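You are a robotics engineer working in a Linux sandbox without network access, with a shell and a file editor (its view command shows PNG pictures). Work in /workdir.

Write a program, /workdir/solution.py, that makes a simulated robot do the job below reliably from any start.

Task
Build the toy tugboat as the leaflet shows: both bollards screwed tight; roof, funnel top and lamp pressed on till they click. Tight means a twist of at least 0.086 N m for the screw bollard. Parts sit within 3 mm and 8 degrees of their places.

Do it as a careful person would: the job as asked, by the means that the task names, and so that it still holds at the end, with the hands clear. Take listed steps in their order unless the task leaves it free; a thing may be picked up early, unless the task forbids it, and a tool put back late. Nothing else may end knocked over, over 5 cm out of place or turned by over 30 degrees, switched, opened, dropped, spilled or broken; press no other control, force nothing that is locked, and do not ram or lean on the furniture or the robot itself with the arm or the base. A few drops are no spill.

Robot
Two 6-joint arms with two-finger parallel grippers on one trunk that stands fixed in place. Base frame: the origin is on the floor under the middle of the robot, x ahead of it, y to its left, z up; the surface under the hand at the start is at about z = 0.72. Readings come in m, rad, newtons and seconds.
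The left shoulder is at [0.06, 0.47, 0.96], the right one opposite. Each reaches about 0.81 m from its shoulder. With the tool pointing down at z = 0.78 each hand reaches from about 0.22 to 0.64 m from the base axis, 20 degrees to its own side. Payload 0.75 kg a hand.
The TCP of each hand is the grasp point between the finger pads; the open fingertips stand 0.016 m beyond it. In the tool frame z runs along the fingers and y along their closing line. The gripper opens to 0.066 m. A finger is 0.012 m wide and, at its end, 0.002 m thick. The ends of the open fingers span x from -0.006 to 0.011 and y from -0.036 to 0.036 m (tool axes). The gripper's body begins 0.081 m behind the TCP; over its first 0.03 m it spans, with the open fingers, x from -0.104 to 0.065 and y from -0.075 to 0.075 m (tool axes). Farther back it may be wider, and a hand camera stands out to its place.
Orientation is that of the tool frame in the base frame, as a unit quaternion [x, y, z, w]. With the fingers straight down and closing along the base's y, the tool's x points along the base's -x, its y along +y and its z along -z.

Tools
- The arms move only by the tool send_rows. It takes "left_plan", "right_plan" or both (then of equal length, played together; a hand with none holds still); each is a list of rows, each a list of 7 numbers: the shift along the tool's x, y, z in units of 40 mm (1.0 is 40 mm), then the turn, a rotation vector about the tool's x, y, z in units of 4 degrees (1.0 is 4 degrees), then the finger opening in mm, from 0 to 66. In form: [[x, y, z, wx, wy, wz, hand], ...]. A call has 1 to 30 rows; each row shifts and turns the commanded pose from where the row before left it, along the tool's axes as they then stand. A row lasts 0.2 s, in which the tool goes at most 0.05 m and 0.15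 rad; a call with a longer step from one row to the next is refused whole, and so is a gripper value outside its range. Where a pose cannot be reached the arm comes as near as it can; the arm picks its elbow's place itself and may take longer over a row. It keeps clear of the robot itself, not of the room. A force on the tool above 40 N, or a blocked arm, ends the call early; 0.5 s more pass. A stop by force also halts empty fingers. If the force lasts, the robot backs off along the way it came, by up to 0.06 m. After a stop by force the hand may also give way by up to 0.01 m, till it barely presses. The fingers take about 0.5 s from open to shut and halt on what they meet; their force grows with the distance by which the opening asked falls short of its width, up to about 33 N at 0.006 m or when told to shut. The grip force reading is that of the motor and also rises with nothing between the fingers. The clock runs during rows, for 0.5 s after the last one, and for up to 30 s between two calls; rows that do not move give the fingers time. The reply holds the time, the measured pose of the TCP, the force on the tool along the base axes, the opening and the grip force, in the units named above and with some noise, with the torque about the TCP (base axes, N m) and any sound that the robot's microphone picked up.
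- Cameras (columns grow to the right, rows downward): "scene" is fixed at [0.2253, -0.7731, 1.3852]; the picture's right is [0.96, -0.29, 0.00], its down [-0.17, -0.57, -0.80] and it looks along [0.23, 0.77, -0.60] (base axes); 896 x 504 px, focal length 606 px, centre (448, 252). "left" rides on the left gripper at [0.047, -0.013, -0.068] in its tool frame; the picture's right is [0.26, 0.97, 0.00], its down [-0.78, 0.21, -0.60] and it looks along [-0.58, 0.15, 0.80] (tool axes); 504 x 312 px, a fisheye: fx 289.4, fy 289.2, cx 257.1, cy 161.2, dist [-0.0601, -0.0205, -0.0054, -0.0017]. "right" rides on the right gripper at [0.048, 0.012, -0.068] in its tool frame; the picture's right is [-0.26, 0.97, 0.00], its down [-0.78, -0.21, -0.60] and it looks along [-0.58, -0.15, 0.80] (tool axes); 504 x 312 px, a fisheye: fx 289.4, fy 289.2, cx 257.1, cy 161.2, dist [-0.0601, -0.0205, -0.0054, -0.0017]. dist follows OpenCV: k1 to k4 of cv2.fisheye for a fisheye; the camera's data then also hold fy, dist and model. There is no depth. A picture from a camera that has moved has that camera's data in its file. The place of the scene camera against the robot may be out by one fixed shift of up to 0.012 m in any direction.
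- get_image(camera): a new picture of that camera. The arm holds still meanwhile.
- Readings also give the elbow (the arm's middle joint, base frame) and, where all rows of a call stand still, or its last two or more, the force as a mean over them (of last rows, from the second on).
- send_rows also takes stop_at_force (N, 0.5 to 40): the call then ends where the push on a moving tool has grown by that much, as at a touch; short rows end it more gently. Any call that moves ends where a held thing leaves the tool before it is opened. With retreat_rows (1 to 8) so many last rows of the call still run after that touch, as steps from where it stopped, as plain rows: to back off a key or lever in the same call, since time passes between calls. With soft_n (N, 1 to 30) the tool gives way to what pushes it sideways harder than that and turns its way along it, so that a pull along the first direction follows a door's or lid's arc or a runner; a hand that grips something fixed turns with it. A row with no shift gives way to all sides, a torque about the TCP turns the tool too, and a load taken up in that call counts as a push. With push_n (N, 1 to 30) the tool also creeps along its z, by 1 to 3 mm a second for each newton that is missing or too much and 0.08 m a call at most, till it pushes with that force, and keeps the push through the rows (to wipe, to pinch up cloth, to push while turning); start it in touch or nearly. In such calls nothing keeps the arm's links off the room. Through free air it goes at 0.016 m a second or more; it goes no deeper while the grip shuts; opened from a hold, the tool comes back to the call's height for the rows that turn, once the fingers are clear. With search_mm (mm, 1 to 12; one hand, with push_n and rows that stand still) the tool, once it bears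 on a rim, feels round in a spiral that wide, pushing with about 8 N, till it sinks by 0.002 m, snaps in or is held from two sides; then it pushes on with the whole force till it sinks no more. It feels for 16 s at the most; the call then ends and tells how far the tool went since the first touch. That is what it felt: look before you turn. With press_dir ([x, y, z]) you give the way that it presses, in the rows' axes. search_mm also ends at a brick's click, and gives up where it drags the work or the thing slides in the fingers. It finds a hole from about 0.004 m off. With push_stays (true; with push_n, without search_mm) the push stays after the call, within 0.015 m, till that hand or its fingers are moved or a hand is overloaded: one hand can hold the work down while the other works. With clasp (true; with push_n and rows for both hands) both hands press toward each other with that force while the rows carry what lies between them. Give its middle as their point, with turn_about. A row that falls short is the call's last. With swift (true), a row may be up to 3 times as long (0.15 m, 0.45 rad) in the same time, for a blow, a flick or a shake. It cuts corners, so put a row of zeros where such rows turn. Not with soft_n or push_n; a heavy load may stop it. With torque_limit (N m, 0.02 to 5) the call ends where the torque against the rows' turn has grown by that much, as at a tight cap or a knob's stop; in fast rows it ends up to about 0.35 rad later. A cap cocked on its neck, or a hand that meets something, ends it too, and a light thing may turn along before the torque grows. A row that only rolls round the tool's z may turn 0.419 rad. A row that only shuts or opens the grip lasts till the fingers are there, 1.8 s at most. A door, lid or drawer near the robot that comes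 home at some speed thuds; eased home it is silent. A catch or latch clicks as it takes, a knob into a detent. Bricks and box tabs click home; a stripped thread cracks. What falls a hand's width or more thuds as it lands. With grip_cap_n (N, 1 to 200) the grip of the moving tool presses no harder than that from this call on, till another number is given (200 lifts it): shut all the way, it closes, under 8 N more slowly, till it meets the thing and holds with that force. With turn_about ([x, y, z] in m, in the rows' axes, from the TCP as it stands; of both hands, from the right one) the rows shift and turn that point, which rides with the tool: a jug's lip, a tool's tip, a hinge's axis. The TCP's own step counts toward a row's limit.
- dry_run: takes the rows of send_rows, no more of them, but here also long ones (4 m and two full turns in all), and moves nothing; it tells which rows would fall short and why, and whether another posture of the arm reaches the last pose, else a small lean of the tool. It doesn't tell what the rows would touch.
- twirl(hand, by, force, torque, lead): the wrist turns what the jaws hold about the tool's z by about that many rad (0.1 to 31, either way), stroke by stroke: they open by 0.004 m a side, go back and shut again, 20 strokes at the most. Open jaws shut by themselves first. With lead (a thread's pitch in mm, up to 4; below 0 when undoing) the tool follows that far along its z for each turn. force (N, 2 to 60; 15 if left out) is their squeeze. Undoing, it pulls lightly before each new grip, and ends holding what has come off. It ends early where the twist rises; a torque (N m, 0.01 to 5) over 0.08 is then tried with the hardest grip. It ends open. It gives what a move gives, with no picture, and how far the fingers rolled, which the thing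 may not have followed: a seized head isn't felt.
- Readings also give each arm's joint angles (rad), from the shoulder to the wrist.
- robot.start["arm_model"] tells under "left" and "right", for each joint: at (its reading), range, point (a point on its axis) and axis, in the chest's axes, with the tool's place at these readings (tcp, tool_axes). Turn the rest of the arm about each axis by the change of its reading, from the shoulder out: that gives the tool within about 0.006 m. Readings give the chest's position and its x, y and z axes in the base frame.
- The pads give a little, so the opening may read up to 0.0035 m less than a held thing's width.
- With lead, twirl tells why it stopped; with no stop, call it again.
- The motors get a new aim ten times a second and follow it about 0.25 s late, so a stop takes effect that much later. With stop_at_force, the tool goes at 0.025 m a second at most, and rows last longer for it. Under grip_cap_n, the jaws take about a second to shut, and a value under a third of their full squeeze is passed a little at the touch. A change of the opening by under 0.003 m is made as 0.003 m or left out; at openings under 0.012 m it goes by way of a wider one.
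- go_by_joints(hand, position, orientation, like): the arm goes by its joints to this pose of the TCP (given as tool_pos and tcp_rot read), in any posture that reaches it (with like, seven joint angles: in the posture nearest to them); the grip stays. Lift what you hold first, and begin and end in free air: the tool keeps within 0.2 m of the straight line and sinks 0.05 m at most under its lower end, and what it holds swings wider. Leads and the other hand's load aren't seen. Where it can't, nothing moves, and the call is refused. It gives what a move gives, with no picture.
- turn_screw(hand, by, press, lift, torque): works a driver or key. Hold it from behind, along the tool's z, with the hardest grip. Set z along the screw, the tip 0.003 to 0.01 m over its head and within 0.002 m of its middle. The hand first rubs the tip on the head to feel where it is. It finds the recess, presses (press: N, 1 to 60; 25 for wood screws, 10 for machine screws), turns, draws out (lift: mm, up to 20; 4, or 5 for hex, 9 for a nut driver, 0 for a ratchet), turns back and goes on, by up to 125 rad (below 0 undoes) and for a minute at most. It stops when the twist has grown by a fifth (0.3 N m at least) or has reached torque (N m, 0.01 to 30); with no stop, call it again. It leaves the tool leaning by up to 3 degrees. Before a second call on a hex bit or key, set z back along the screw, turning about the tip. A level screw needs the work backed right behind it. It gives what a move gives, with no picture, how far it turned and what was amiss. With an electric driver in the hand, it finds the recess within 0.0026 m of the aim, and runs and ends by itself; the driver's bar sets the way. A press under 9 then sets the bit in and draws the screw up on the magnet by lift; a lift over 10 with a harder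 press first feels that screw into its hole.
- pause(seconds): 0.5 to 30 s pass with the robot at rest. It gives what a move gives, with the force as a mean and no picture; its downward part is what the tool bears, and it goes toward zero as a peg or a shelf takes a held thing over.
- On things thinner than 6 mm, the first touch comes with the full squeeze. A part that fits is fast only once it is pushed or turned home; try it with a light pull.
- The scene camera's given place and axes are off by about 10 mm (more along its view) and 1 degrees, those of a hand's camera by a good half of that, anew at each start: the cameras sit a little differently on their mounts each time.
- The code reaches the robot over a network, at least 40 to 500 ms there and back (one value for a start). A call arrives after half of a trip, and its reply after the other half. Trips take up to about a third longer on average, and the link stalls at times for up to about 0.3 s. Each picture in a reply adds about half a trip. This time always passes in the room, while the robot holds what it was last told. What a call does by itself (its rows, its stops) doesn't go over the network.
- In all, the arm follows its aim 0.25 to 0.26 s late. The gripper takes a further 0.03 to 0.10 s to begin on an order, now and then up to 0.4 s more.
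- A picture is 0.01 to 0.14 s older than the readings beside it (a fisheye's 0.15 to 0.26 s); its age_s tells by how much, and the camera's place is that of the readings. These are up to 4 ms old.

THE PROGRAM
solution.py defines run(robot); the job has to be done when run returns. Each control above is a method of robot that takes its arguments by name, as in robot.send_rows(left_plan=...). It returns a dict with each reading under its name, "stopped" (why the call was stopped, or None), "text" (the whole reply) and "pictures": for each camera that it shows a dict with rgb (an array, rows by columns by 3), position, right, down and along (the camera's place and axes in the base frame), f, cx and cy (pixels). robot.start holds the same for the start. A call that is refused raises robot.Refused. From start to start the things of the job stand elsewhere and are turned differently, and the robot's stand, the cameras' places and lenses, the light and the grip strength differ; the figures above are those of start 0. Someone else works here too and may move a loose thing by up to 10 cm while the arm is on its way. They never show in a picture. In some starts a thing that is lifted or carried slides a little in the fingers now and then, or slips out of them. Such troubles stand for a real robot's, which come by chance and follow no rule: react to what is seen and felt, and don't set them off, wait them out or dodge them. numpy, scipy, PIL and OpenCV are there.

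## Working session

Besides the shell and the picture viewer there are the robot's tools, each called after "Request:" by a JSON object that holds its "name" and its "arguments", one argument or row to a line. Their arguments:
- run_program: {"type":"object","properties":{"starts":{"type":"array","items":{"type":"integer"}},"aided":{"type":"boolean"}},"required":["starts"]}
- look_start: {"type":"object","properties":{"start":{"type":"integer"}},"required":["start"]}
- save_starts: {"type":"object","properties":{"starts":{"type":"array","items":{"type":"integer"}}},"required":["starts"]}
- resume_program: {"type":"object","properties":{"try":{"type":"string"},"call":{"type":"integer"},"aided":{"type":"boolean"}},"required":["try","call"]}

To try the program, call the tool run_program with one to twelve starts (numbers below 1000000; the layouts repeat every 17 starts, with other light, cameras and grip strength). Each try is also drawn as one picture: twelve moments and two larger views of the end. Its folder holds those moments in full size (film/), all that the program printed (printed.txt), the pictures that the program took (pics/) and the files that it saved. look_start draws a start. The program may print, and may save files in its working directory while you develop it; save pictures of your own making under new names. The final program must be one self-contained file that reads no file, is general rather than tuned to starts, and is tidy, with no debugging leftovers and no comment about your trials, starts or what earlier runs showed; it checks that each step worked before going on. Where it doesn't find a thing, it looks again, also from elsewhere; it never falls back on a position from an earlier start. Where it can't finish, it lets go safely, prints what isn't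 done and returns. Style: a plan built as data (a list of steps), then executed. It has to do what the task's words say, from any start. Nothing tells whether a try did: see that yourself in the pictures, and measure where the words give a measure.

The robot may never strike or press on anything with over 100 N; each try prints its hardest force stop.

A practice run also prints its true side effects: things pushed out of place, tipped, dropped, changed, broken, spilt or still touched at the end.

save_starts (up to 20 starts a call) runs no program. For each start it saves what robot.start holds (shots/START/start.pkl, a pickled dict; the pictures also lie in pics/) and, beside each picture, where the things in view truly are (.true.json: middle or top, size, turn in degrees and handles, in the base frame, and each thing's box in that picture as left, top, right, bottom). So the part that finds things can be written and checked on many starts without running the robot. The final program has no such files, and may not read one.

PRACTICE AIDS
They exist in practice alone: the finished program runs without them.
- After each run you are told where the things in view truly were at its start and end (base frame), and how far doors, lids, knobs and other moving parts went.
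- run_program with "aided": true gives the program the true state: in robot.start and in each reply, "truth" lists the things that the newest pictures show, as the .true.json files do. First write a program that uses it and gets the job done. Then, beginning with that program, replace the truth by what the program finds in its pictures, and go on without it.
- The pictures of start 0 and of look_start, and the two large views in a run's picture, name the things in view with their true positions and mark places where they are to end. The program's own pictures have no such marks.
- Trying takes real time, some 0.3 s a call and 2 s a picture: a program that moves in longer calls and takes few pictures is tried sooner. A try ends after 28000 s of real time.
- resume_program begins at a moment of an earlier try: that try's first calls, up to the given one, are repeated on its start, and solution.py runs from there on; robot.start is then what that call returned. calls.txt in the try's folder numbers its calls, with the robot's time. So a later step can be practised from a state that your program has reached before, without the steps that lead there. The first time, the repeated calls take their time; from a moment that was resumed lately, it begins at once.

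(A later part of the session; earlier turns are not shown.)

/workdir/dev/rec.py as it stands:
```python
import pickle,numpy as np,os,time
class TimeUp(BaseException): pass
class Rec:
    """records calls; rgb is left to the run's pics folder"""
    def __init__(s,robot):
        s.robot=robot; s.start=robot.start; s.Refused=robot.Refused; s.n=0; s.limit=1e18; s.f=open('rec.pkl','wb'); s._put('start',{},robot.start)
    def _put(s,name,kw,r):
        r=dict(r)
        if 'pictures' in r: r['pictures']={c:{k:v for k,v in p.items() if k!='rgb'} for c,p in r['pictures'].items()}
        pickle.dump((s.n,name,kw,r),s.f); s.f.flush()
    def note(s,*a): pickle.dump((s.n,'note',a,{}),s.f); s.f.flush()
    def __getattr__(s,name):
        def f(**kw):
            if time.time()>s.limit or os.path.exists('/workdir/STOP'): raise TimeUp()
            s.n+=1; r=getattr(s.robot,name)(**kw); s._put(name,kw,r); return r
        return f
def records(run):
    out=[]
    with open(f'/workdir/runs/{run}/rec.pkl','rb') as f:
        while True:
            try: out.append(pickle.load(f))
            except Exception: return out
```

Request:
{"name": "run_program", "arguments": {
  "starts": [0,2,3,6,9,12,13,16],
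  "aided": true
}}

```text
start 0: the program ran to its end; ended at 1136 s after 624 calls; force stops 0; side effects: tg funnel is still touched; tg funnel top is still touched; picture: runs/025_start0/film.png
truly, at the start (base frame, m): ballast weight middle [0.657, 0.278, 0.738], turned -46.0 degrees; ballast weight middle [0.437, 0.101, 0.738], turned 76.0 degrees; toy tug deck middle [0.405, -0.065, 0.737], turned -89.0 degrees; toy tug cabin middle [0.643, -0.291, 0.771], turned 94.0 degrees; wheelhouse middle [0.535, -0.27, 0.746], turned -88.0 degrees; red funnel ring middle [0.399, -0.253, 0.735], turned 101.0 degrees; white funnel ring middle [0.462, -0.255, 0.735], turned 86.0 degrees; red funnel ring middle [0.614, -0.373, 0.735], turned -7.0 degrees; toy mast middle [0.375, -0.292, 0.761], turned -83.0 degrees; pennant middle [0.366, -0.332, 0.737], turned 140.0 degrees; life ring middle [0.408, 0.252, 0.733], turned -85.0 degrees; toy barrel middle [0.519, 0.124, 0.742], turned -102.0 degrees; life ring middle [0.47, 0.157, 0.733], turned 39.0 degrees; toy barrel middle [0.37, 0.118, 0.742], turned -95.0 degrees; paddle wheel middle [0.61, 0.18, 0.751], turned -76.0 degrees; screw bollard middle [0.475, 0.266, 0.738], turned 16.0 degrees
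truly, at the end (base frame, m): ballast weight middle [0.657, 0.278, 0.738], turned -46.0 degrees; ballast weight middle [0.437, 0.101, 0.738], turned 76.0 degrees; toy tug deck middle [0.557, -0.077, 0.781], turned -90.0 degrees; toy tug cabin middle [0.541, -0.069, 0.834], turned -115.0 degrees; wheelhouse middle [0.535, -0.27, 0.746], turned -88.0 degrees; red funnel ring middle [0.551, -0.044, 0.861], turned -168.0 degrees; white funnel ring middle [0.552, -0.045, 0.847], turned 139.0 degrees; red funnel ring middle [0.552, -0.046, 0.833], turned -44.0 degrees; toy mast middle [0.375, -0.292, 0.761], turned -83.0 degrees; pennant middle [0.365, -0.332, 0.737], turned 140.0 degrees; life ring middle [0.408, 0.252, 0.733], turned -85.0 degrees; toy barrel middle [0.519, 0.124, 0.742], turned -102.0 degrees; life ring middle [0.47, 0.157, 0.733], turned 39.0 degrees; toy barrel middle [0.37, 0.118, 0.742], turned -95.0 degrees; paddle wheel middle [0.61, 0.18, 0.751], turned -76.0 degrees; screw bollard middle [0.475, 0.266, 0.738], turned 16.0 degrees
funnel top: the funnel top did not click
funnel top: the funnel top did not click
funnel top: the funnel top did not click
funnel top: the funnel top did not click
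funnel top: the funnel top did not click
funnel top: the funnel top did not click
TIME UP
undone ['funnel top', 'wheelhouse', 'roof', 'mast', 'pennant', 'lamp', 'paddle wheel'] astray []

start 2: the program ran to its end; ended at 1136 s after 693 calls; force stops 0; side effects: tg roof is still touched; picture: runs/025_start2/film.png
truly, at the start (base frame, m): ballast weight middle [0.56, 0.228, 0.738], turned -50.0 degrees; ballast weight middle [0.505, 0.298, 0.738], turned 143.0 degrees; toy tug deck middle [0.305, 0.085, 0.737], turned -89.0 degrees; toy tug cabin middle [0.534, -0.188, 0.771], turned -126.0 degrees; wheelhouse middle [0.564, -0.022, 0.746], turned -97.0 degrees; red funnel ring middle [0.464, -0.098, 0.735], turned 79.0 degrees; white funnel ring middle [0.377, -0.206, 0.735], turned -84.0 degrees; red funnel ring middle [0.297, -0.239, 0.735], turned -114.0 degrees; toy mast middle [0.275, -0.142, 0.761], turned -83.0 degrees; pennant middle [0.232, -0.257, 0.737], turned 94.0 degrees; life ring middle [0.512, 0.426, 0.733], turned 161.0 degrees; toy barrel middle [0.427, 0.288, 0.742], turned -32.0 degrees; life ring middle [0.261, 0.328, 0.733], turned -161.0 degrees; toy barrel middle [0.443, 0.333, 0.742], turned 110.0 degrees; paddle wheel middle [0.342, 0.297, 0.751], turned 179.0 degrees; screw bollard middle [0.335, 0.426, 0.738], turned 132.0 degrees
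truly, at the end (base frame, m): ballast weight middle [0.56, 0.228, 0.738], turned -51.0 degrees; ballast weight middle [0.505, 0.298, 0.738], turned 143.0 degrees; toy tug deck middle [0.459, 0.071, 0.781], turned -90.0 degrees; toy tug cabin middle [0.459, 0.071, 0.821], turned -90.0 degrees; wheelhouse middle [0.363, -0.003, 0.75], turned -178.0 degrees; red funnel ring middle [0.459, 0.097, 0.821], turned 20.0 degrees; white funnel ring middle [0.459, 0.097, 0.835], turned -160.0 degrees; red funnel ring middle [0.459, 0.097, 0.849], turned -177.0 degrees; toy mast middle [0.275, -0.142, 0.761], turned -83.0 degrees; pennant middle [0.232, -0.257, 0.737], turned 94.0 degrees; life ring middle [0.512, 0.426, 0.733], turned 161.0 degrees; toy barrel middle [0.427, 0.288, 0.742], turned -32.0 degrees; life ring middle [0.261, 0.328, 0.733], turned -161.0 degrees; toy barrel middle [0.443, 0.333, 0.742], turned 110.0 degrees; paddle wheel middle [0.342, 0.297, 0.751], turned 179.0 degrees; screw bollard middle [0.335, 0.426, 0.738], turned 132.0 degrees
funnel top: the funnel top did not click
funnel top: the funnel top did not click
funnel top: the funnel top did not click
funnel top: the funnel top did not click
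funnel top: the funnel top did not click
funnel top: the funnel top did not click
funnel top: the funnel top did not click
FAILED funnel top Setback('funnel top keeps going wrong')
roof: the roof did not go in
roof: something is in the way of the roof
TIME UP
undone ['funnel top', 'roof', 'mast', 'pennant', 'lamp', 'paddle wheel'] astray []

start 3: the program ran to its end; ended at 1220 s after 598 calls; force stops 0; side effects: tg funnel top is still touched; picture: runs/025_start3/film.png
truly, at the start (base frame, m): ballast weight middle [0.297, 0.378, 0.738], turned -10.0 degrees; ballast weight middle [0.453, 0.274, 0.738], turned -101.0 degrees; toy tug deck middle [0.355, 0.035, 0.737], turned -89.0 degrees; toy tug cabin middle [0.575, -0.23, 0.771], turned -88.0 degrees; wheelhouse middle [0.395, -0.146, 0.746], turned -171.0 degrees; red funnel ring middle [0.281, -0.19, 0.735], turned -113.0 degrees; white funnel ring middle [0.28, -0.287, 0.735], turned 59.0 degrees; red funnel ring middle [0.608, -0.084, 0.735], turned -30.0 degrees; toy mast middle [0.325, -0.192, 0.761], turned -83.0 degrees; pennant middle [0.453, -0.162, 0.737], turned 50.0 degrees; life ring middle [0.353, 0.37, 0.733], turned -30.0 degrees; toy barrel middle [0.555, 0.247, 0.742], turned 93.0 degrees; life ring middle [0.399, 0.264, 0.733], turned 136.0 degrees; toy barrel middle [0.332, 0.286, 0.742], turned 87.0 degrees; paddle wheel middle [0.534, 0.327, 0.751], turned 25.0 degrees; screw bollard middle [0.607, 0.196, 0.738], turned -49.0 degrees
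truly, at the end (base frame, m): ballast weight middle [0.453, 0.274, 0.738], turned -101.0 degrees; toy tug deck middle [0.509, 0.024, 0.781], turned -90.0 degrees; toy tug cabin middle [0.504, 0.076, 0.834], turned 101.0 degrees; wheelhouse middle [0.395, -0.146, 0.746], turned -171.0 degrees; red funnel ring middle [0.51, 0.051, 0.862], turned 133.0 degrees; white funnel ring middle [0.51, 0.051, 0.848], turned -59.0 degrees; red funnel ring middle [0.51, 0.051, 0.834], turned -177.0 degrees; toy mast middle [0.325, -0.192, 0.761], turned -83.0 degrees; pennant middle [0.453, -0.161, 0.737], turned 50.0 degrees; life ring middle [0.353, 0.37, 0.733], turned -30.0 degrees; toy barrel middle [0.555, 0.247, 0.742], turned 93.0 degrees; life ring middle [0.399, 0.264, 0.733], turned 136.0 degrees; toy barrel middle [0.332, 0.286, 0.742], turned 87.0 degrees; paddle wheel middle [0.534, 0.327, 0.751], turned 25.0 degrees; screw bollard middle [0.607, 0.196, 0.738], turned -49.0 degrees; screw bollard middle [0.456, 0.322, 0.738], turned 19.0 degrees
funnel top: the funnel top did not click
funnel top: the funnel top did not click
funnel top: the funnel top did not click
funnel top: the funnel top did not click
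funnel top: the funnel top did not go in
funnel top: the funnel top has slipped out
funnel top: the funnel top did not go in
FAILED funnel top Setback('funnel top keeps going wrong')
TIME UP
undone ['funnel top', 'wheelhouse', 'roof', 'mast', 'pennant', 'lamp', 'paddle wheel'] astray []

start 6: the program ran to its end; ended at 1347 s after 743 calls; force stops 0; side effects: tg funnel top is still touched; picture: runs/025_start6/film.png
truly, at the start (base frame, m): ballast weight middle [0.439, 0.4, 0.738], turned -72.0 degrees; ballast weight middle [0.494, 0.351, 0.738], turned 28.0 degrees; toy tug deck middle [0.355, 0.085, 0.737], turned -89.0 degrees; toy tug cabin middle [0.604, -0.178, 0.771], turned 75.0 degrees; wheelhouse middle [0.316, -0.208, 0.746], turned 53.0 degrees; red funnel ring middle [0.603, 0.049, 0.735], turned 18.0 degrees; white funnel ring middle [0.422, -0.245, 0.735], turned 5.0 degrees; red funnel ring middle [0.418, -0.161, 0.735], turned -124.0 degrees; toy mast middle [0.325, -0.142, 0.761], turned -83.0 degrees; pennant middle [0.31, -0.073, 0.737], turned -3.0 degrees; life ring middle [0.33, 0.395, 0.733], turned -91.0 degrees; toy barrel middle [0.38, 0.268, 0.742], turned -95.0 degrees; life ring middle [0.344, 0.335, 0.733], turned 62.0 degrees; toy barrel middle [0.297, 0.308, 0.742], turned -17.0 degrees; paddle wheel middle [0.55, 0.337, 0.751], turned 1.0 degrees; screw bollard middle [0.611, 0.42, 0.738], turned 32.0 degrees
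truly, at the end (base frame, m): ballast weight middle [0.494, 0.351, 0.738], turned 28.0 degrees; toy tug deck middle [0.509, 0.075, 0.781], turned -90.0 degrees; toy tug cabin middle [0.508, 0.077, 0.824], turned -90.0 degrees; wheelhouse middle [0.316, -0.208, 0.746], turned 53.0 degrees; red funnel ring middle [0.507, 0.104, 0.85], turned 11.0 degrees; white funnel ring middle [0.507, 0.104, 0.836], turned -40.0 degrees; red funnel ring middle [0.507, 0.103, 0.822], turned -22.0 degrees; toy mast middle [0.325, -0.142, 0.761], turned -83.0 degrees; pennant middle [0.31, -0.073, 0.737], turned -3.0 degrees; paddle wheel middle [0.55, 0.337, 0.751], turned 2.0 degrees; screw bollard middle [0.611, 0.42, 0.738], turned 32.0 degrees; wheelhouse roof middle [0.485, -0.21, 0.739], turned -89.0 degrees; funnel top middle [0.507, 0.105, 0.866], turned -147.0 degrees; masthead lamp middle [0.38, -0.229, 0.735], turned -127.0 degrees; toy tug hull middle [0.508, 0.095, 0.76], turned -90.0 degrees; teal work board middle [0.45, 0.09, 0.727], turned -90.0 degrees
funnel top: the funnel top did not click
funnel top: the funnel top did not click
funnel top: the funnel top does not sit in its place
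funnel top: the funnel top does not sit in its place
funnel top: the funnel top did not click
funnel top: the funnel top does not sit in its place
TIME UP
undone ['funnel top', 'wheelhouse', 'roof', 'mast', 'pennant', 'lamp', 'paddle wheel'] astray []

start 9: the program ran to its end; ended at 1159 s after 692 calls; force stops 0; side effects: tg roof is still touched; picture: runs/025_start9/film.png
truly, at the start (base frame, m): ballast weight middle [0.485, 0.345, 0.738], turned -84.0 degrees; ballast weight middle [0.388, 0.292, 0.738], turned -60.0 degrees; toy tug deck middle [0.355, 0.035, 0.737], turned -89.0 degrees; toy tug cabin middle [0.575, -0.177, 0.771], turned 2.0 degrees; wheelhouse middle [0.485, -0.17, 0.746], turned -88.0 degrees; red funnel ring middle [0.369, -0.176, 0.735], turned -112.0 degrees; white funnel ring middle [0.556, -0.26, 0.735], turned -56.0 degrees; red funnel ring middle [0.615, -0.099, 0.735], turned -7.0 degrees; toy mast middle [0.325, -0.192, 0.761], turned -83.0 degrees; pennant middle [0.623, -0.274, 0.737], turned -155.0 degrees; life ring middle [0.589, 0.374, 0.733], turned -103.0 degrees; toy barrel middle [0.547, 0.226, 0.742], turned 28.0 degrees; life ring middle [0.33, 0.277, 0.733], turned -83.0 degrees; toy barrel middle [0.324, 0.197, 0.742], turned 66.0 degrees; paddle wheel middle [0.575, 0.315, 0.751], turned -89.0 degrees; screw bollard middle [0.363, 0.348, 0.738], turned -126.0 degrees
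truly, at the end (base frame, m): ballast weight middle [0.485, 0.345, 0.738], turned -84.0 degrees; ballast weight middle [0.388, 0.292, 0.738], turned -60.0 degrees; toy tug deck middle [0.51, 0.024, 0.781], turned -89.0 degrees; toy tug cabin middle [0.51, 0.025, 0.821], turned -89.0 degrees; wheelhouse middle [0.423, -0.056, 0.746], turned 180.0 degrees; red funnel ring middle [0.51, 0.05, 0.849], turned 146.0 degrees; white funnel ring middle [0.509, 0.05, 0.835], turned -92.0 degrees; red funnel ring middle [0.51, 0.05, 0.821], turned -26.0 degrees; toy mast middle [0.325, -0.192, 0.761], turned -83.0 degrees; life ring middle [0.589, 0.374, 0.733], turned -103.0 degrees; toy barrel middle [0.547, 0.226, 0.742], turned 28.0 degrees; life ring middle [0.33, 0.277, 0.733], turned -83.0 degrees; toy barrel middle [0.324, 0.197, 0.742], turned 66.0 degrees; paddle wheel middle [0.575, 0.315, 0.751], turned -89.0 degrees; screw bollard middle [0.363, 0.348, 0.738], turned -126.0 degrees; screw bollard middle [0.444, 0.288, 0.738], turned 175.0 degrees
funnel top: the funnel top did not click
funnel top: the funnel top did not click
funnel top: the funnel top did not click
funnel top: the funnel top did not click
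funnel top: the funnel top did not click
funnel top: the funnel top did not click
funnel top: the funnel top did not click
FAILED funnel top Setback('funnel top keeps going wrong')
roof: the roof did not go in
roof: something is in the way of the roof
TIME UP
undone ['funnel top', 'roof', 'mast', 'pennant', 'lamp', 'paddle wheel'] astray []

start 12: the program ran to its end; ended at 1768 s after 878 calls; force stops 0; side effects: none; picture: runs/025_start12/film.png
truly, at the start (base frame, m): ballast weight middle [0.583, 0.328, 0.738], turned 35.0 degrees; ballast weight middle [0.597, 0.194, 0.738], turned 165.0 degrees; toy tug deck middle [0.405, -0.015, 0.737], turned -89.0 degrees; toy tug cabin middle [0.66, -0.298, 0.771], turned 9.0 degrees; wheelhouse middle [0.377, -0.192, 0.746], turned 6.0 degrees; red funnel ring middle [0.437, -0.22, 0.735], turned -82.0 degrees; white funnel ring middle [0.455, -0.329, 0.735], turned -89.0 degrees; red funnel ring middle [0.455, -0.267, 0.735], turned -95.0 degrees; toy mast middle [0.375, -0.242, 0.761], turned -83.0 degrees; pennant middle [0.378, -0.288, 0.737], turned 0.0 degrees; life ring middle [0.393, 0.318, 0.733], turned -174.0 degrees; toy barrel middle [0.55, 0.18, 0.742], turned 100.0 degrees; life ring middle [0.35, 0.262, 0.733], turned -70.0 degrees; toy barrel middle [0.474, 0.167, 0.742], turned 50.0 degrees; paddle wheel middle [0.41, 0.174, 0.751], turned -176.0 degrees; screw bollard middle [0.512, 0.3, 0.738], turned -44.0 degrees
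truly, at the end (base frame, m): ballast weight middle [0.583, 0.328, 0.738], turned 35.0 degrees; ballast weight middle [0.597, 0.194, 0.738], turned 165.0 degrees; toy tug deck middle [0.559, -0.025, 0.781], turned -90.0 degrees; toy tug cabin middle [0.558, -0.026, 0.821], turned -90.0 degrees; wheelhouse middle [0.443, -0.036, 0.746], turned 91.0 degrees; red funnel ring middle [0.558, 0.0, 0.849], turned -150.0 degrees; white funnel ring middle [0.558, 0.0, 0.835], turned -135.0 degrees; red funnel ring middle [0.558, 0.0, 0.821], turned -141.0 degrees; toy mast middle [0.375, -0.242, 0.761], turned -83.0 degrees; pennant middle [0.378, -0.288, 0.737], turned 0.0 degrees; life ring middle [0.393, 0.318, 0.733], turned -174.0 degrees; toy barrel middle [0.55, 0.18, 0.742], turned 100.0 degrees; life ring middle [0.35, 0.262, 0.733], turned -70.0 degrees; toy barrel middle [0.474, 0.167, 0.742], turned 50.0 degrees; paddle wheel middle [0.559, 0.139, 0.764], turned 90.0 degrees; screw bollard middle [0.512, 0.3, 0.738], turned -44.0 degrees
funnel top: there is no way to grip the funnel top
funnel top: there is no way to grip the funnel top
funnel top: there is no way to grip the funnel top
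funnel top: there is no way to grip the funnel top
funnel top: there is no way to grip the funnel top
funnel top: there is no way to grip the funnel top
funnel top: there is no way to grip the funnel top
FAILED funnel top Setback('funnel top keeps going wrong')
roof: the roof did not go in
roof: the roof did not go in
roof: something is in the way of the roof
roof: something is in the way of the roof
roof: something is in the way of the roof
roof: the roof is not where it was
roof: the roof is not where it was
FAILED roof Setback('roof keeps going wrong')
wheelhouse: no wheelhouse is to be seen
wheelhouse: no wheelhouse is to be seen
wheelhouse: no wheelhouse is to be seen
wheelhouse: no wheelhouse is to be seen
wheelhouse: no wheelhouse is to be seen
TIME UP
undone ['wheelhouse'] astray ['wheelhouse']

start 13: the program ran to its end; ended at 1575 s after 711 calls; force stops 0; side effects: none; picture: runs/025_start13/film.png
truly, at the start (base frame, m): ballast weight middle [0.489, 0.375, 0.738], turned -11.0 degrees; ballast weight middle [0.472, 0.231, 0.738], turned 66.0 degrees; toy tug deck middle [0.305, 0.035, 0.737], turned -89.0 degrees; toy tug cabin middle [0.552, -0.291, 0.771], turned 138.0 degrees; wheelhouse middle [0.418, -0.18, 0.746], turned -27.0 degrees; red funnel ring middle [0.233, -0.224, 0.735], turned 18.0 degrees; white funnel ring middle [0.313, -0.298, 0.735], turned 10.0 degrees; red funnel ring middle [0.565, 0.004, 0.735], turned 50.0 degrees; toy mast middle [0.275, -0.192, 0.761], turned -83.0 degrees; pennant middle [0.262, -0.288, 0.737], turned -119.0 degrees; life ring middle [0.369, 0.355, 0.733], turned -171.0 degrees; toy barrel middle [0.316, 0.22, 0.742], turned -58.0 degrees; life ring middle [0.261, 0.293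, 0.733], turned 92.0 degrees; toy barrel middle [0.365, 0.231, 0.742], turned -18.0 degrees; paddle wheel middle [0.525, 0.315, 0.751], turned -89.0 degrees; screw bollard middle [0.421, 0.37, 0.738], turned 111.0 degrees
truly, at the end (base frame, m): ballast weight middle [0.472, 0.231, 0.738], turned 66.0 degrees; toy tug deck middle [0.462, 0.025, 0.781], turned -90.0 degrees; toy tug cabin middle [0.299, -0.018, 0.754], turned -74.0 degrees; wheelhouse middle [0.478, -0.02, 0.803], turned 127.0 degrees; red funnel ring middle [0.279, 0.003, 0.75], turned -58.0 degrees; white funnel ring middle [0.266, -0.001, 0.748], turned -75.0 degrees; red funnel ring middle [0.565, -0.02, 0.743], turned 15.0 degrees; toy mast middle [0.275, -0.192, 0.761], turned -83.0 degrees; pennant middle [0.262, -0.288, 0.737], turned -119.0 degrees; life ring middle [0.369, 0.355, 0.733], turned -171.0 degrees; toy barrel middle [0.316, 0.22, 0.742], turned -58.0 degrees; life ring middle [0.261, 0.293, 0.733], turned 92.0 degrees; toy barrel middle [0.365, 0.231, 0.742], turned -18.0 degrees; paddle wheel middle [0.525, 0.315, 0.751], turned -89.0 degrees; screw bollard middle [0.421, 0.37, 0.738], turned 111.0 degrees; screw bollard middle [0.435, 0.32, 0.738], turned -70.0 degrees
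deck: the left arm was stopped: stopped in row 4 (left hand): the held thing left the tool; the commanded pose is now the measured one
upper red funnel ring: there is no way to grip the red funnel ring
upper red funnel ring: there is no way to grip the red funnel ring
upper red funnel ring: there is no way to grip the red funnel ring
upper red funnel ring: there is no way to grip the red funnel ring
upper red funnel ring: there is no way to grip the red funnel ring
upper red funnel ring: there is no way to grip the red funnel ring
upper red funnel ring: there is no way to grip the red funnel ring
FAILED upper red funnel ring Setback('upper red funnel ring keeps going wrong')
funnel top: the funnel top did not click
funnel top: the funnel top did not go in
funnel top: the funnel top did not go in
funnel top: the funnel top is not where it was
funnel top: the funnel top is not where it was
funnel top: the funnel top is not where it was
funnel top: there is no way to grip the funnel top
FAILED funnel top Setback('funnel top keeps going wrong')
wheelhouse: the wheelhouse does not sit in its place
TIME UP
undone ['upper red funnel ring', 'funnel top', 'wheelhouse', 'roof', 'mast', 'pennant', 'lamp', 'paddle wheel'] astray []

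start 16: the program ran to its end; ended at 1142 s after 559 calls; force stops 0; side effects: tg funnel top is still touched; picture: runs/025_start16/film.png
truly, at the start (base frame, m): ballast weight middle [0.61, 0.374, 0.738], turned -38.0 degrees; ballast weight middle [0.455, 0.238, 0.738], turned -154.0 degrees; toy tug deck middle [0.355, 0.035, 0.737], turned -89.0 degrees; toy tug cabin middle [0.575, -0.23, 0.771], turned -88.0 degrees; wheelhouse middle [0.485, -0.17, 0.746], turned -88.0 degrees; red funnel ring middle [0.609, -0.025, 0.735], turned 11.0 degrees; white funnel ring middle [0.394, -0.168, 0.735], turned 168.0 degrees; red funnel ring middle [0.405, -0.217, 0.735], turned -95.0 degrees; toy mast middle [0.325, -0.192, 0.761], turned -83.0 degrees; pennant middle [0.328, -0.238, 0.737], turned 0.0 degrees; life ring middle [0.33, 0.345, 0.733], turned -91.0 degrees; toy barrel middle [0.449, 0.319, 0.742], turned -101.0 degrees; life ring middle [0.33, 0.277, 0.733], turned -83.0 degrees; toy barrel middle [0.408, 0.306, 0.742], turned -166.0 degrees; paddle wheel middle [0.582, 0.265, 0.751], turned 27.0 degrees; screw bollard middle [0.52, 0.378, 0.738], turned -60.0 degrees
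truly, at the end (base frame, m): ballast weight middle [0.61, 0.374, 0.738], turned -38.0 degrees; toy tug deck middle [0.508, 0.026, 0.781], turned -90.0 degrees; toy tug cabin middle [0.51, 0.027, 0.848], turned -90.0 degrees; wheelhouse middle [0.485, -0.17, 0.746], turned -88.0 degrees; red funnel ring middle [0.511, 0.053, 0.847], turned -22.0 degrees; white funnel ring middle [0.51, 0.053, 0.861], turned 125.0 degrees; red funnel ring middle [0.51, 0.054, 0.875], turned -114.0 degrees; toy mast middle [0.325, -0.192, 0.761], turned -83.0 degrees; pennant middle [0.327, -0.238, 0.737], turned 0.0 degrees; toy barrel middle [0.449, 0.319, 0.742], turned -101.0 degrees; paddle wheel middle [0.582, 0.265, 0.751], turned 27.0 degrees; screw bollard middle [0.52, 0.378, 0.738], turned -60.0 degrees; wheelhouse roof middle [0.485, -0.26, 0.739], turned -89.0 degrees; funnel top middle [0.509, 0.053, 0.891], turned 122.0 degrees; masthead lamp middle [0.404, -0.265, 0.735], turned -173.0 degrees; toy tug hull middle [0.508, 0.046, 0.76], turned -90.0 degrees
funnel top: the left arm was stopped: stopped in row 1 (left hand): the held thing left the tool; the commanded pose is now the measured one
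funnel top: the funnel top did not click
funnel top: the funnel top does not sit in its place
funnel top: the funnel top did not click
funnel top: the funnel top did not click
TIME UP
undone ['funnel top', 'wheelhouse', 'roof', 'mast', 'pennant', 'lamp', 'paddle wheel'] astray []
```

```bash
cd /workdir; awk '/STEP funnel top/{c++} c>=1 && c<=2' runs/025_start2/log.txt | grep -v "in hand\|  look" | cut -c1-220 | head -90; grep -h "^.... time" runs/025_start2/log.txt
```

```text
 205 STEP funnel top
 205 funnel top right tilt -40.00 toll 3.16 
 210     steer 0.00 0.00 [0.5 1.3 15.2] 1.38 owed 0.00 F [-0.8 -2.6 0.8]
 211     steer 10.00 0.00 [0.3 -0.6 5.4] 0.68 owed 0.18 F [-2.2 -2.3 1.1]
 212     steer 4.19 0.00 [0.4 0.3 0.2] 0.52 owed 0.00 F [0.3 0.5 0.1]
 213   gripped 30.80 31.50 1.22 0.04
 220     steer 0.00 0.00 [-1.5 -1.1 12.8] 1.87 owed 0.00 F [-3.1 -2.1 0.5]
 221     steer 0.00 0.00 [0.0 -0.6 14.6] 0.62 owed 0.00 F [-3.4 -3.5 -0.6]
 222     steer 1.50 0.00 [0.7 0.7 14.5] 1.00 owed 1.34 F [-2.4 -2.6 0.5]
 223     steer 1.50 0.00 [-0.2 -0.3 9.9] 0.35 owed 0.00 F [-2.8 -3.3 0.3]
 224     steer 5.00 0.00 [1.4 1.4 9.8] 1.99 owed 4.90 F [1.5 1.3 1.9]
 225     steer 1.00 3.00 [1.1 -0.5 10.2] 1.27 owed 5.90 F [0.5 0.2 1.2]
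 226     steer 1.00 4.00 [-1.0 0.3 3.0] 0.99 owed 0.00 F [3.0 3.1 2.4]
 227     steer 1.50 0.00 [-0.8 -0.1 3.0] 0.83 owed 1.49 F [2.4 2.3 2.7]
 228     steer 1.50 0.00 [0.7 -0.8 2.9] 1.06 owed 2.96 F [-4.5 -2.8 1.2]
 229     steer 1.50 0.00 [-0.5 -0.0 2.7] 0.51 owed 4.27 F [-3.0 -2.9 0.9]
 230   press 8 2.33 0.73 [1.2 1.2 8.6] {}
 231   press 13 2.03 0.74 [2.7 2.9 12.5] {}
 232   press 18 1.23 1.36 [0.1 0.1 15.1] {'heard': 'snap'}
 233   press 23 0.97 1.63 [3.2 3.9 17.7] {}
 234   press 28 0.87 1.69 [2.9 3.7 20.9] {}
 235   press 33 -0.35 2.46 [5.4 7.0 21.4] {}
 235   put False -0.35 2.46
 239     steer 0.00 0.00 [1.0 2.7 17.1] 2.86 owed 0.00 F [3.7 4.2 -1.4]
 240     steer 0.00 0.00 [-0.4 1.3 20.8] 1.35 owed 0.00 F [-1.5 -1.9 -2.1]
 241     steer 0.00 0.00 [1.5 0.8 17.4] 1.68 owed 0.00 F [3.2 2.1 -1.0]
 242     steer 4.18 0.00 [-0.7 -0.0 15.3] 0.68 owed 2.09 F [-0.8 -1.2 -2.1]
 243     steer 1.50 0.00 [0.4 0.5 15.0] 0.70 owed 3.32 F [4.6 3.9 0.8]
 244     steer 1.50 0.00 [-1.3 -0.3 15.9] 1.32 owed 4.82 F [-2.2 -2.4 -1.7]
 245     steer 1.50 0.00 [0.4 0.5 15.2] 0.62 owed 5.57 F [4.4 4.5 1.3]
 246     steer 1.00 3.00 [-1.6 -0.1 15.7] 1.62 owed 6.57 F [0.7 2.2 -0.9]
 247     steer 1.00 4.00 [-0.4 -0.0 17.7] 0.37 owed 7.57 F [-0.2 -0.5 -0.6]
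 249     steer 0.00 5.00 [1.1 1.0 19.5] 1.46 owed 7.57 F [-2.9 -3.6 -1.4]
 250     steer 0.00 6.00 [0.3 -0.2 17.0] 0.39 owed 0.00 F [-2.1 -1.7 -1.2]
 251     steer 5.00 0.00 [0.8 0.1 15.6] 0.80 owed 3.56 F [-1.9 -2.2 -1.0]
 252     steer 1.00 7.00 [-0.6 -0.4 15.7] 0.74 owed 4.56 F [-2.9 -3.1 -0.6]
 254     steer 1.00 7.00 [-0.3 1.4 17.9] 1.41 owed 5.56 F [-3.3 -3.1 -1.7]
 255     steer 1.00 7.00 [-0.4 -0.6 16.8] 0.72 owed 5.48 F [-2.4 -1.5 -0.9]
 256     steer 1.00 7.00 [1.2 2.4 17.7] 2.64 owed 6.48 F [1.7 0.3 -1.0]
 258     steer 1.00 7.00 [0.1 0.9 16.6] 0.88 owed 6.45 F [2.4 2.3 0.5]
 259     steer 1.00 7.00 [0.7 -0.6 16.6] 0.94 owed 7.44 F [2.6 3.0 -1.1]
 259   put False 16.60 0.94
 263     steer 0.00 0.00 [-0.8 0.0 14.3] 0.77 owed 0.00 F [5.1 3.9 -1.6]
 264     steer 1.50 0.00 [-0.9 -1.5 9.1] 1.75 owed 0.00 F [1.9 2.5 -2.3]
 265     steer 0.00 0.00 [1.5 -1.7 12.2] 2.25 owed 0.00 F [2.5 0.9 -1.8]
 266     steer 5.00 0.00 [1.4 0.5 8.5] 1.49 owed 1.33 F [4.6 4.1 -1.2]
 267     steer 3.67 0.00 [-0.4 -0.7 3.1] 0.76 owed 0.00 F [3.9 2.6 -2.2]
 268     steer 1.50 0.00 [0.1 0.5 3.5] 0.52 owed 1.50 F [4.6 3.9 -0.1]
 269     steer 1.50 0.00 [1.2 0.2 4.5] 1.22 owed 3.00 F [3.5 3.2 -1.7]
 270     steer 1.50 0.00 [-0.7 -0.1 3.4] 0.67 owed 3.42 F [2.0 2.0 -0.9]
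 271   press 8 1.26 1.18 [1.2 0.8 6.2] {}
 272   press 13 0.87 0.96 [-0.3 -1.1 11.5] {}
 273   press 18 0.71 0.58 [3.2 3.9 14.7] {}
 274   press 23 0.63 0.75 [2.9 3.5 17.7] {}
 275   press 28 0.43 0.72 [3.9 4.5 20.2] {}
 276   press 33 0.23 0.82 [8.6 10.0 23.1] {}
 276   put False 0.23 0.82
 278   opened 48.00 47.80 [0.3 -0.1 0.1]
 280   sits? [119.5 118.7 119.8] 1.49 1.92 0.44 o0280
 282   sits? [119.0 119.8 118.7] 1.52 1.78 0.29 o0282
 282 !! setback funnel top the funnel top did not click
 283 STEP funnel top
 285   sits? [123.7 123.4 124.1] 2.11 0.91 0.61 o0285
 287   sits? [129.2 128.7 130.1] 1.99 0.93 0.37 o0287
 287 funnel top left tilt -0.21 toll 0.40 
 292     steer 10.00 0.00 [-2.3 1.0 2.0] 2.53 owed 0.00 F [-2.2 2.6 0.2]
 293     steer 1.50 0.00 [-0.2 -0.6 1.7] 0.66 owed 1.21 F [-1.5 1.3 0.5]
 294     steer 1.50 0.00 [-1.4 0.8 -0.9] 1.62 owed 0.00 F [-3.2 3.4 -0.1]
 295     steer 0.00 0.00 [0.2 -0.9 -2.4] 0.94 owed 0.00 F [0.6 0.0 -0.5]
 296   gripped 30.80 31.50 1.15 -2.49
 303     steer 4.72 0.00 [0.0 1.0 14.5] 1.01 owed 1.28 F [0.1 -1.2 6.8]
 304     steer 1.50 0.00 [0.7 0.3 14.4] 0.73 owed 2.70 F [-1.1 0.0 8.1]
 305     steer 1.50 0.00 [1.1 0.1 14.4] 1.09 owed 4.17 F [-2.5 0.9 5.1]
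 306     steer 1.50 0.00 [-0.5 3.1 6.5] 3.14 owed 0.00 F [-1.5 3.3 -0.5]
 307     steer 0.00 0.00 [0.4 2.0 6.0] 2.09 owed 0.00 F [-1.8 3.1 -2.5]
 308     steer 3.97 0.00 [1.1 0.1 1.6] 1.09 owed 0.00 F [1.0 0.3 0.4]
 309   press 8 0.73 1.53 [1.4 -2.2 11.1] {}
 310   press 13 0.72 1.34 [-1.2 -0.7 11.7] {}
 311   press 18 0.61 1.43 [2.3 -2.5 16.0] {}
 312   press 23 0.54 1.38 [0.9 -0.6 19.6] {}
 313   press 28 -1.86 1.26 [2.7 -1.8 20.2] {}
 314   press 33 -3.04 1.17 [0.6 -1.2 24.9] {}
 314   put False -3.04 1.17
 318     steer 0.00 0.00 [0.5 -1.0 24.3] 1.16 owed 0.00 F [1.7 -2.2 -1.6]
 319     steer 10.00 0.00 [-0.3 -0.9 14.7] 0.94 owed 0.41 F [-0.3 0.2 0.0]
 320     steer 1.50 0.00 [-0.2 0.2 12.2] 0.29 owed 0.00 F [-2.6 1.4 -1.3]
 321     steer 5.00 0.00 [-0.0 -0.1 5.6] 0.07 owed 0.00 F [0.9 -0.9 0.8]
 322     steer 3.63 0.00 [0.1 0.9 2.3] 0.95 owed 0.32 F [-3.2 3.1 -1.4]
 323   press 8 0.90 0.62 [-0.1 0.5 7.5] {}
 324   press 13 0.79 0.59 [-0.9 1.0 12.4] {}
  56 time survey 89 real 107 cpu 17
  56 time clearing the way 89 real 111 cpu 19
  82 time deck 140 real 174 cpu 21
 109 time cabin 188 real 244 cpu 24
 141 time lower red funnel ring 239 real 323 cpu 26
 169 time white funnel ring 290 real 414 cpu 29
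 205 time upper red funnel ring 359 real 585 cpu 32
 593 time funnel top 957 real 2359 cpu 61
 619 time wheelhouse 1002 real 2441 cpu 63
```

```bash
cd /workdir/dev; python3 - <<'E'
from rec import *
import collections,re
C=collections.Counter()
for s in (0,2,3,6,9,12,13,16):
    for n,name,kw,r in records(f'025_start{s}'):
        for k,v in r.items():
            if not k.startswith(('left_','right_','chest','pictures','text','truth','clock','left j','right j')) and v is not None: C[s,k,re.sub(r'[\d.]+','#',str(v))[:150]]+=1
for k,v in C.items(): print(k,v)
E
```

```text
(0, 'arm_model', "{'left': {'at': [#, #, #, #, #, #, #], 'range': [[-#, #], [-#, #], [#, #], [#, #], [-#, #], [-#, #], [-#, #]], 'point': [[#, #, -#], [#, #, #], [#, #,") 1
(0, 'taken', '') 126
(0, 'heard', 'snap') 1
(2, 'arm_model', "{'left': {'at': [#, #, #, #, -#, #, #], 'range': [[-#, #], [-#, #], [#, #], [#, #], [-#, #], [-#, #], [-#, #]], 'point': [[#, #, -#], [#, #, #], [#, #") 1
(2, 'taken', '') 129
(2, 'heard', 'snap') 2
(3, 'arm_model', "{'left': {'at': [#, #, #, #, #, #, #], 'range': [[-#, #], [-#, #], [#, #], [#, #], [-#, #], [-#, #], [-#, #]], 'point': [[#, #, -#], [#, #, #], [#, #,") 1
(3, 'taken', '') 120
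(3, 'heard', 'snap') 1
(6, 'arm_model', "{'left': {'at': [#, -#, #, #, #, #, #], 'range': [[-#, #], [-#, #], [#, #], [#, #], [-#, #], [-#, #], [-#, #]], 'point': [[#, #, -#], [#, #, #], [#, #") 1
(6, 'taken', '') 158
(6, 'heard', 'snap') 1
(9, 'arm_model', "{'left': {'at': [#, #, #, #, #, #, #], 'range': [[-#, #], [-#, #], [#, #], [#, #], [-#, #], [-#, #], [-#, #]], 'point': [[#, #, -#], [#, #, #], [#, #,") 1
(9, 'taken', '') 134
(9, 'heard', 'snap') 2
(12, 'arm_model', "{'left': {'at': [#, #, #, #, -#, #, #], 'range': [[-#, #], [-#, #], [#, #], [#, #], [-#, #], [-#, #], [-#, #]], 'point': [[#, #, -#], [#, #, #], [#, #") 1
(12, 'taken', '') 269
(12, 'heard', 'snap') 1
(13, 'arm_model', "{'left': {'at': [#, -#, #, #, -#, #, #], 'range': [[-#, #], [-#, #], [#, #], [#, #], [-#, #], [-#, #], [-#, #]], 'point': [[#, #, -#], [#, #, #], [#, ") 1
(13, 'taken', '') 184
(13, 'stopped', 'stopped in row # (left hand): the held thing left the tool; the commanded pose is now the measured one') 1
(13, 'stopped in row 4 (left hand)', 'the held thing left the tool; the commanded pose is now the measured one') 1
(13, 'heard', 'snap') 1
(16, 'arm_model', "{'left': {'at': [#, #, #, #, -#, #, #], 'range': [[-#, #], [-#, #], [#, #], [#, #], [-#, #], [-#, #], [-#, #]], 'point': [[#, #, -#], [#, #, #], [#, #") 1
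(16, 'taken', '') 113
(16, 'heard', 'snap') 1
(16, 'stopped', 'stopped in row # (left hand): the held thing left the tool; the commanded pose is now the measured one') 1
(16, 'stopped in row 1 (left hand)', 'the held thing left the tool; the commanded pose is now the measured one') 1
```

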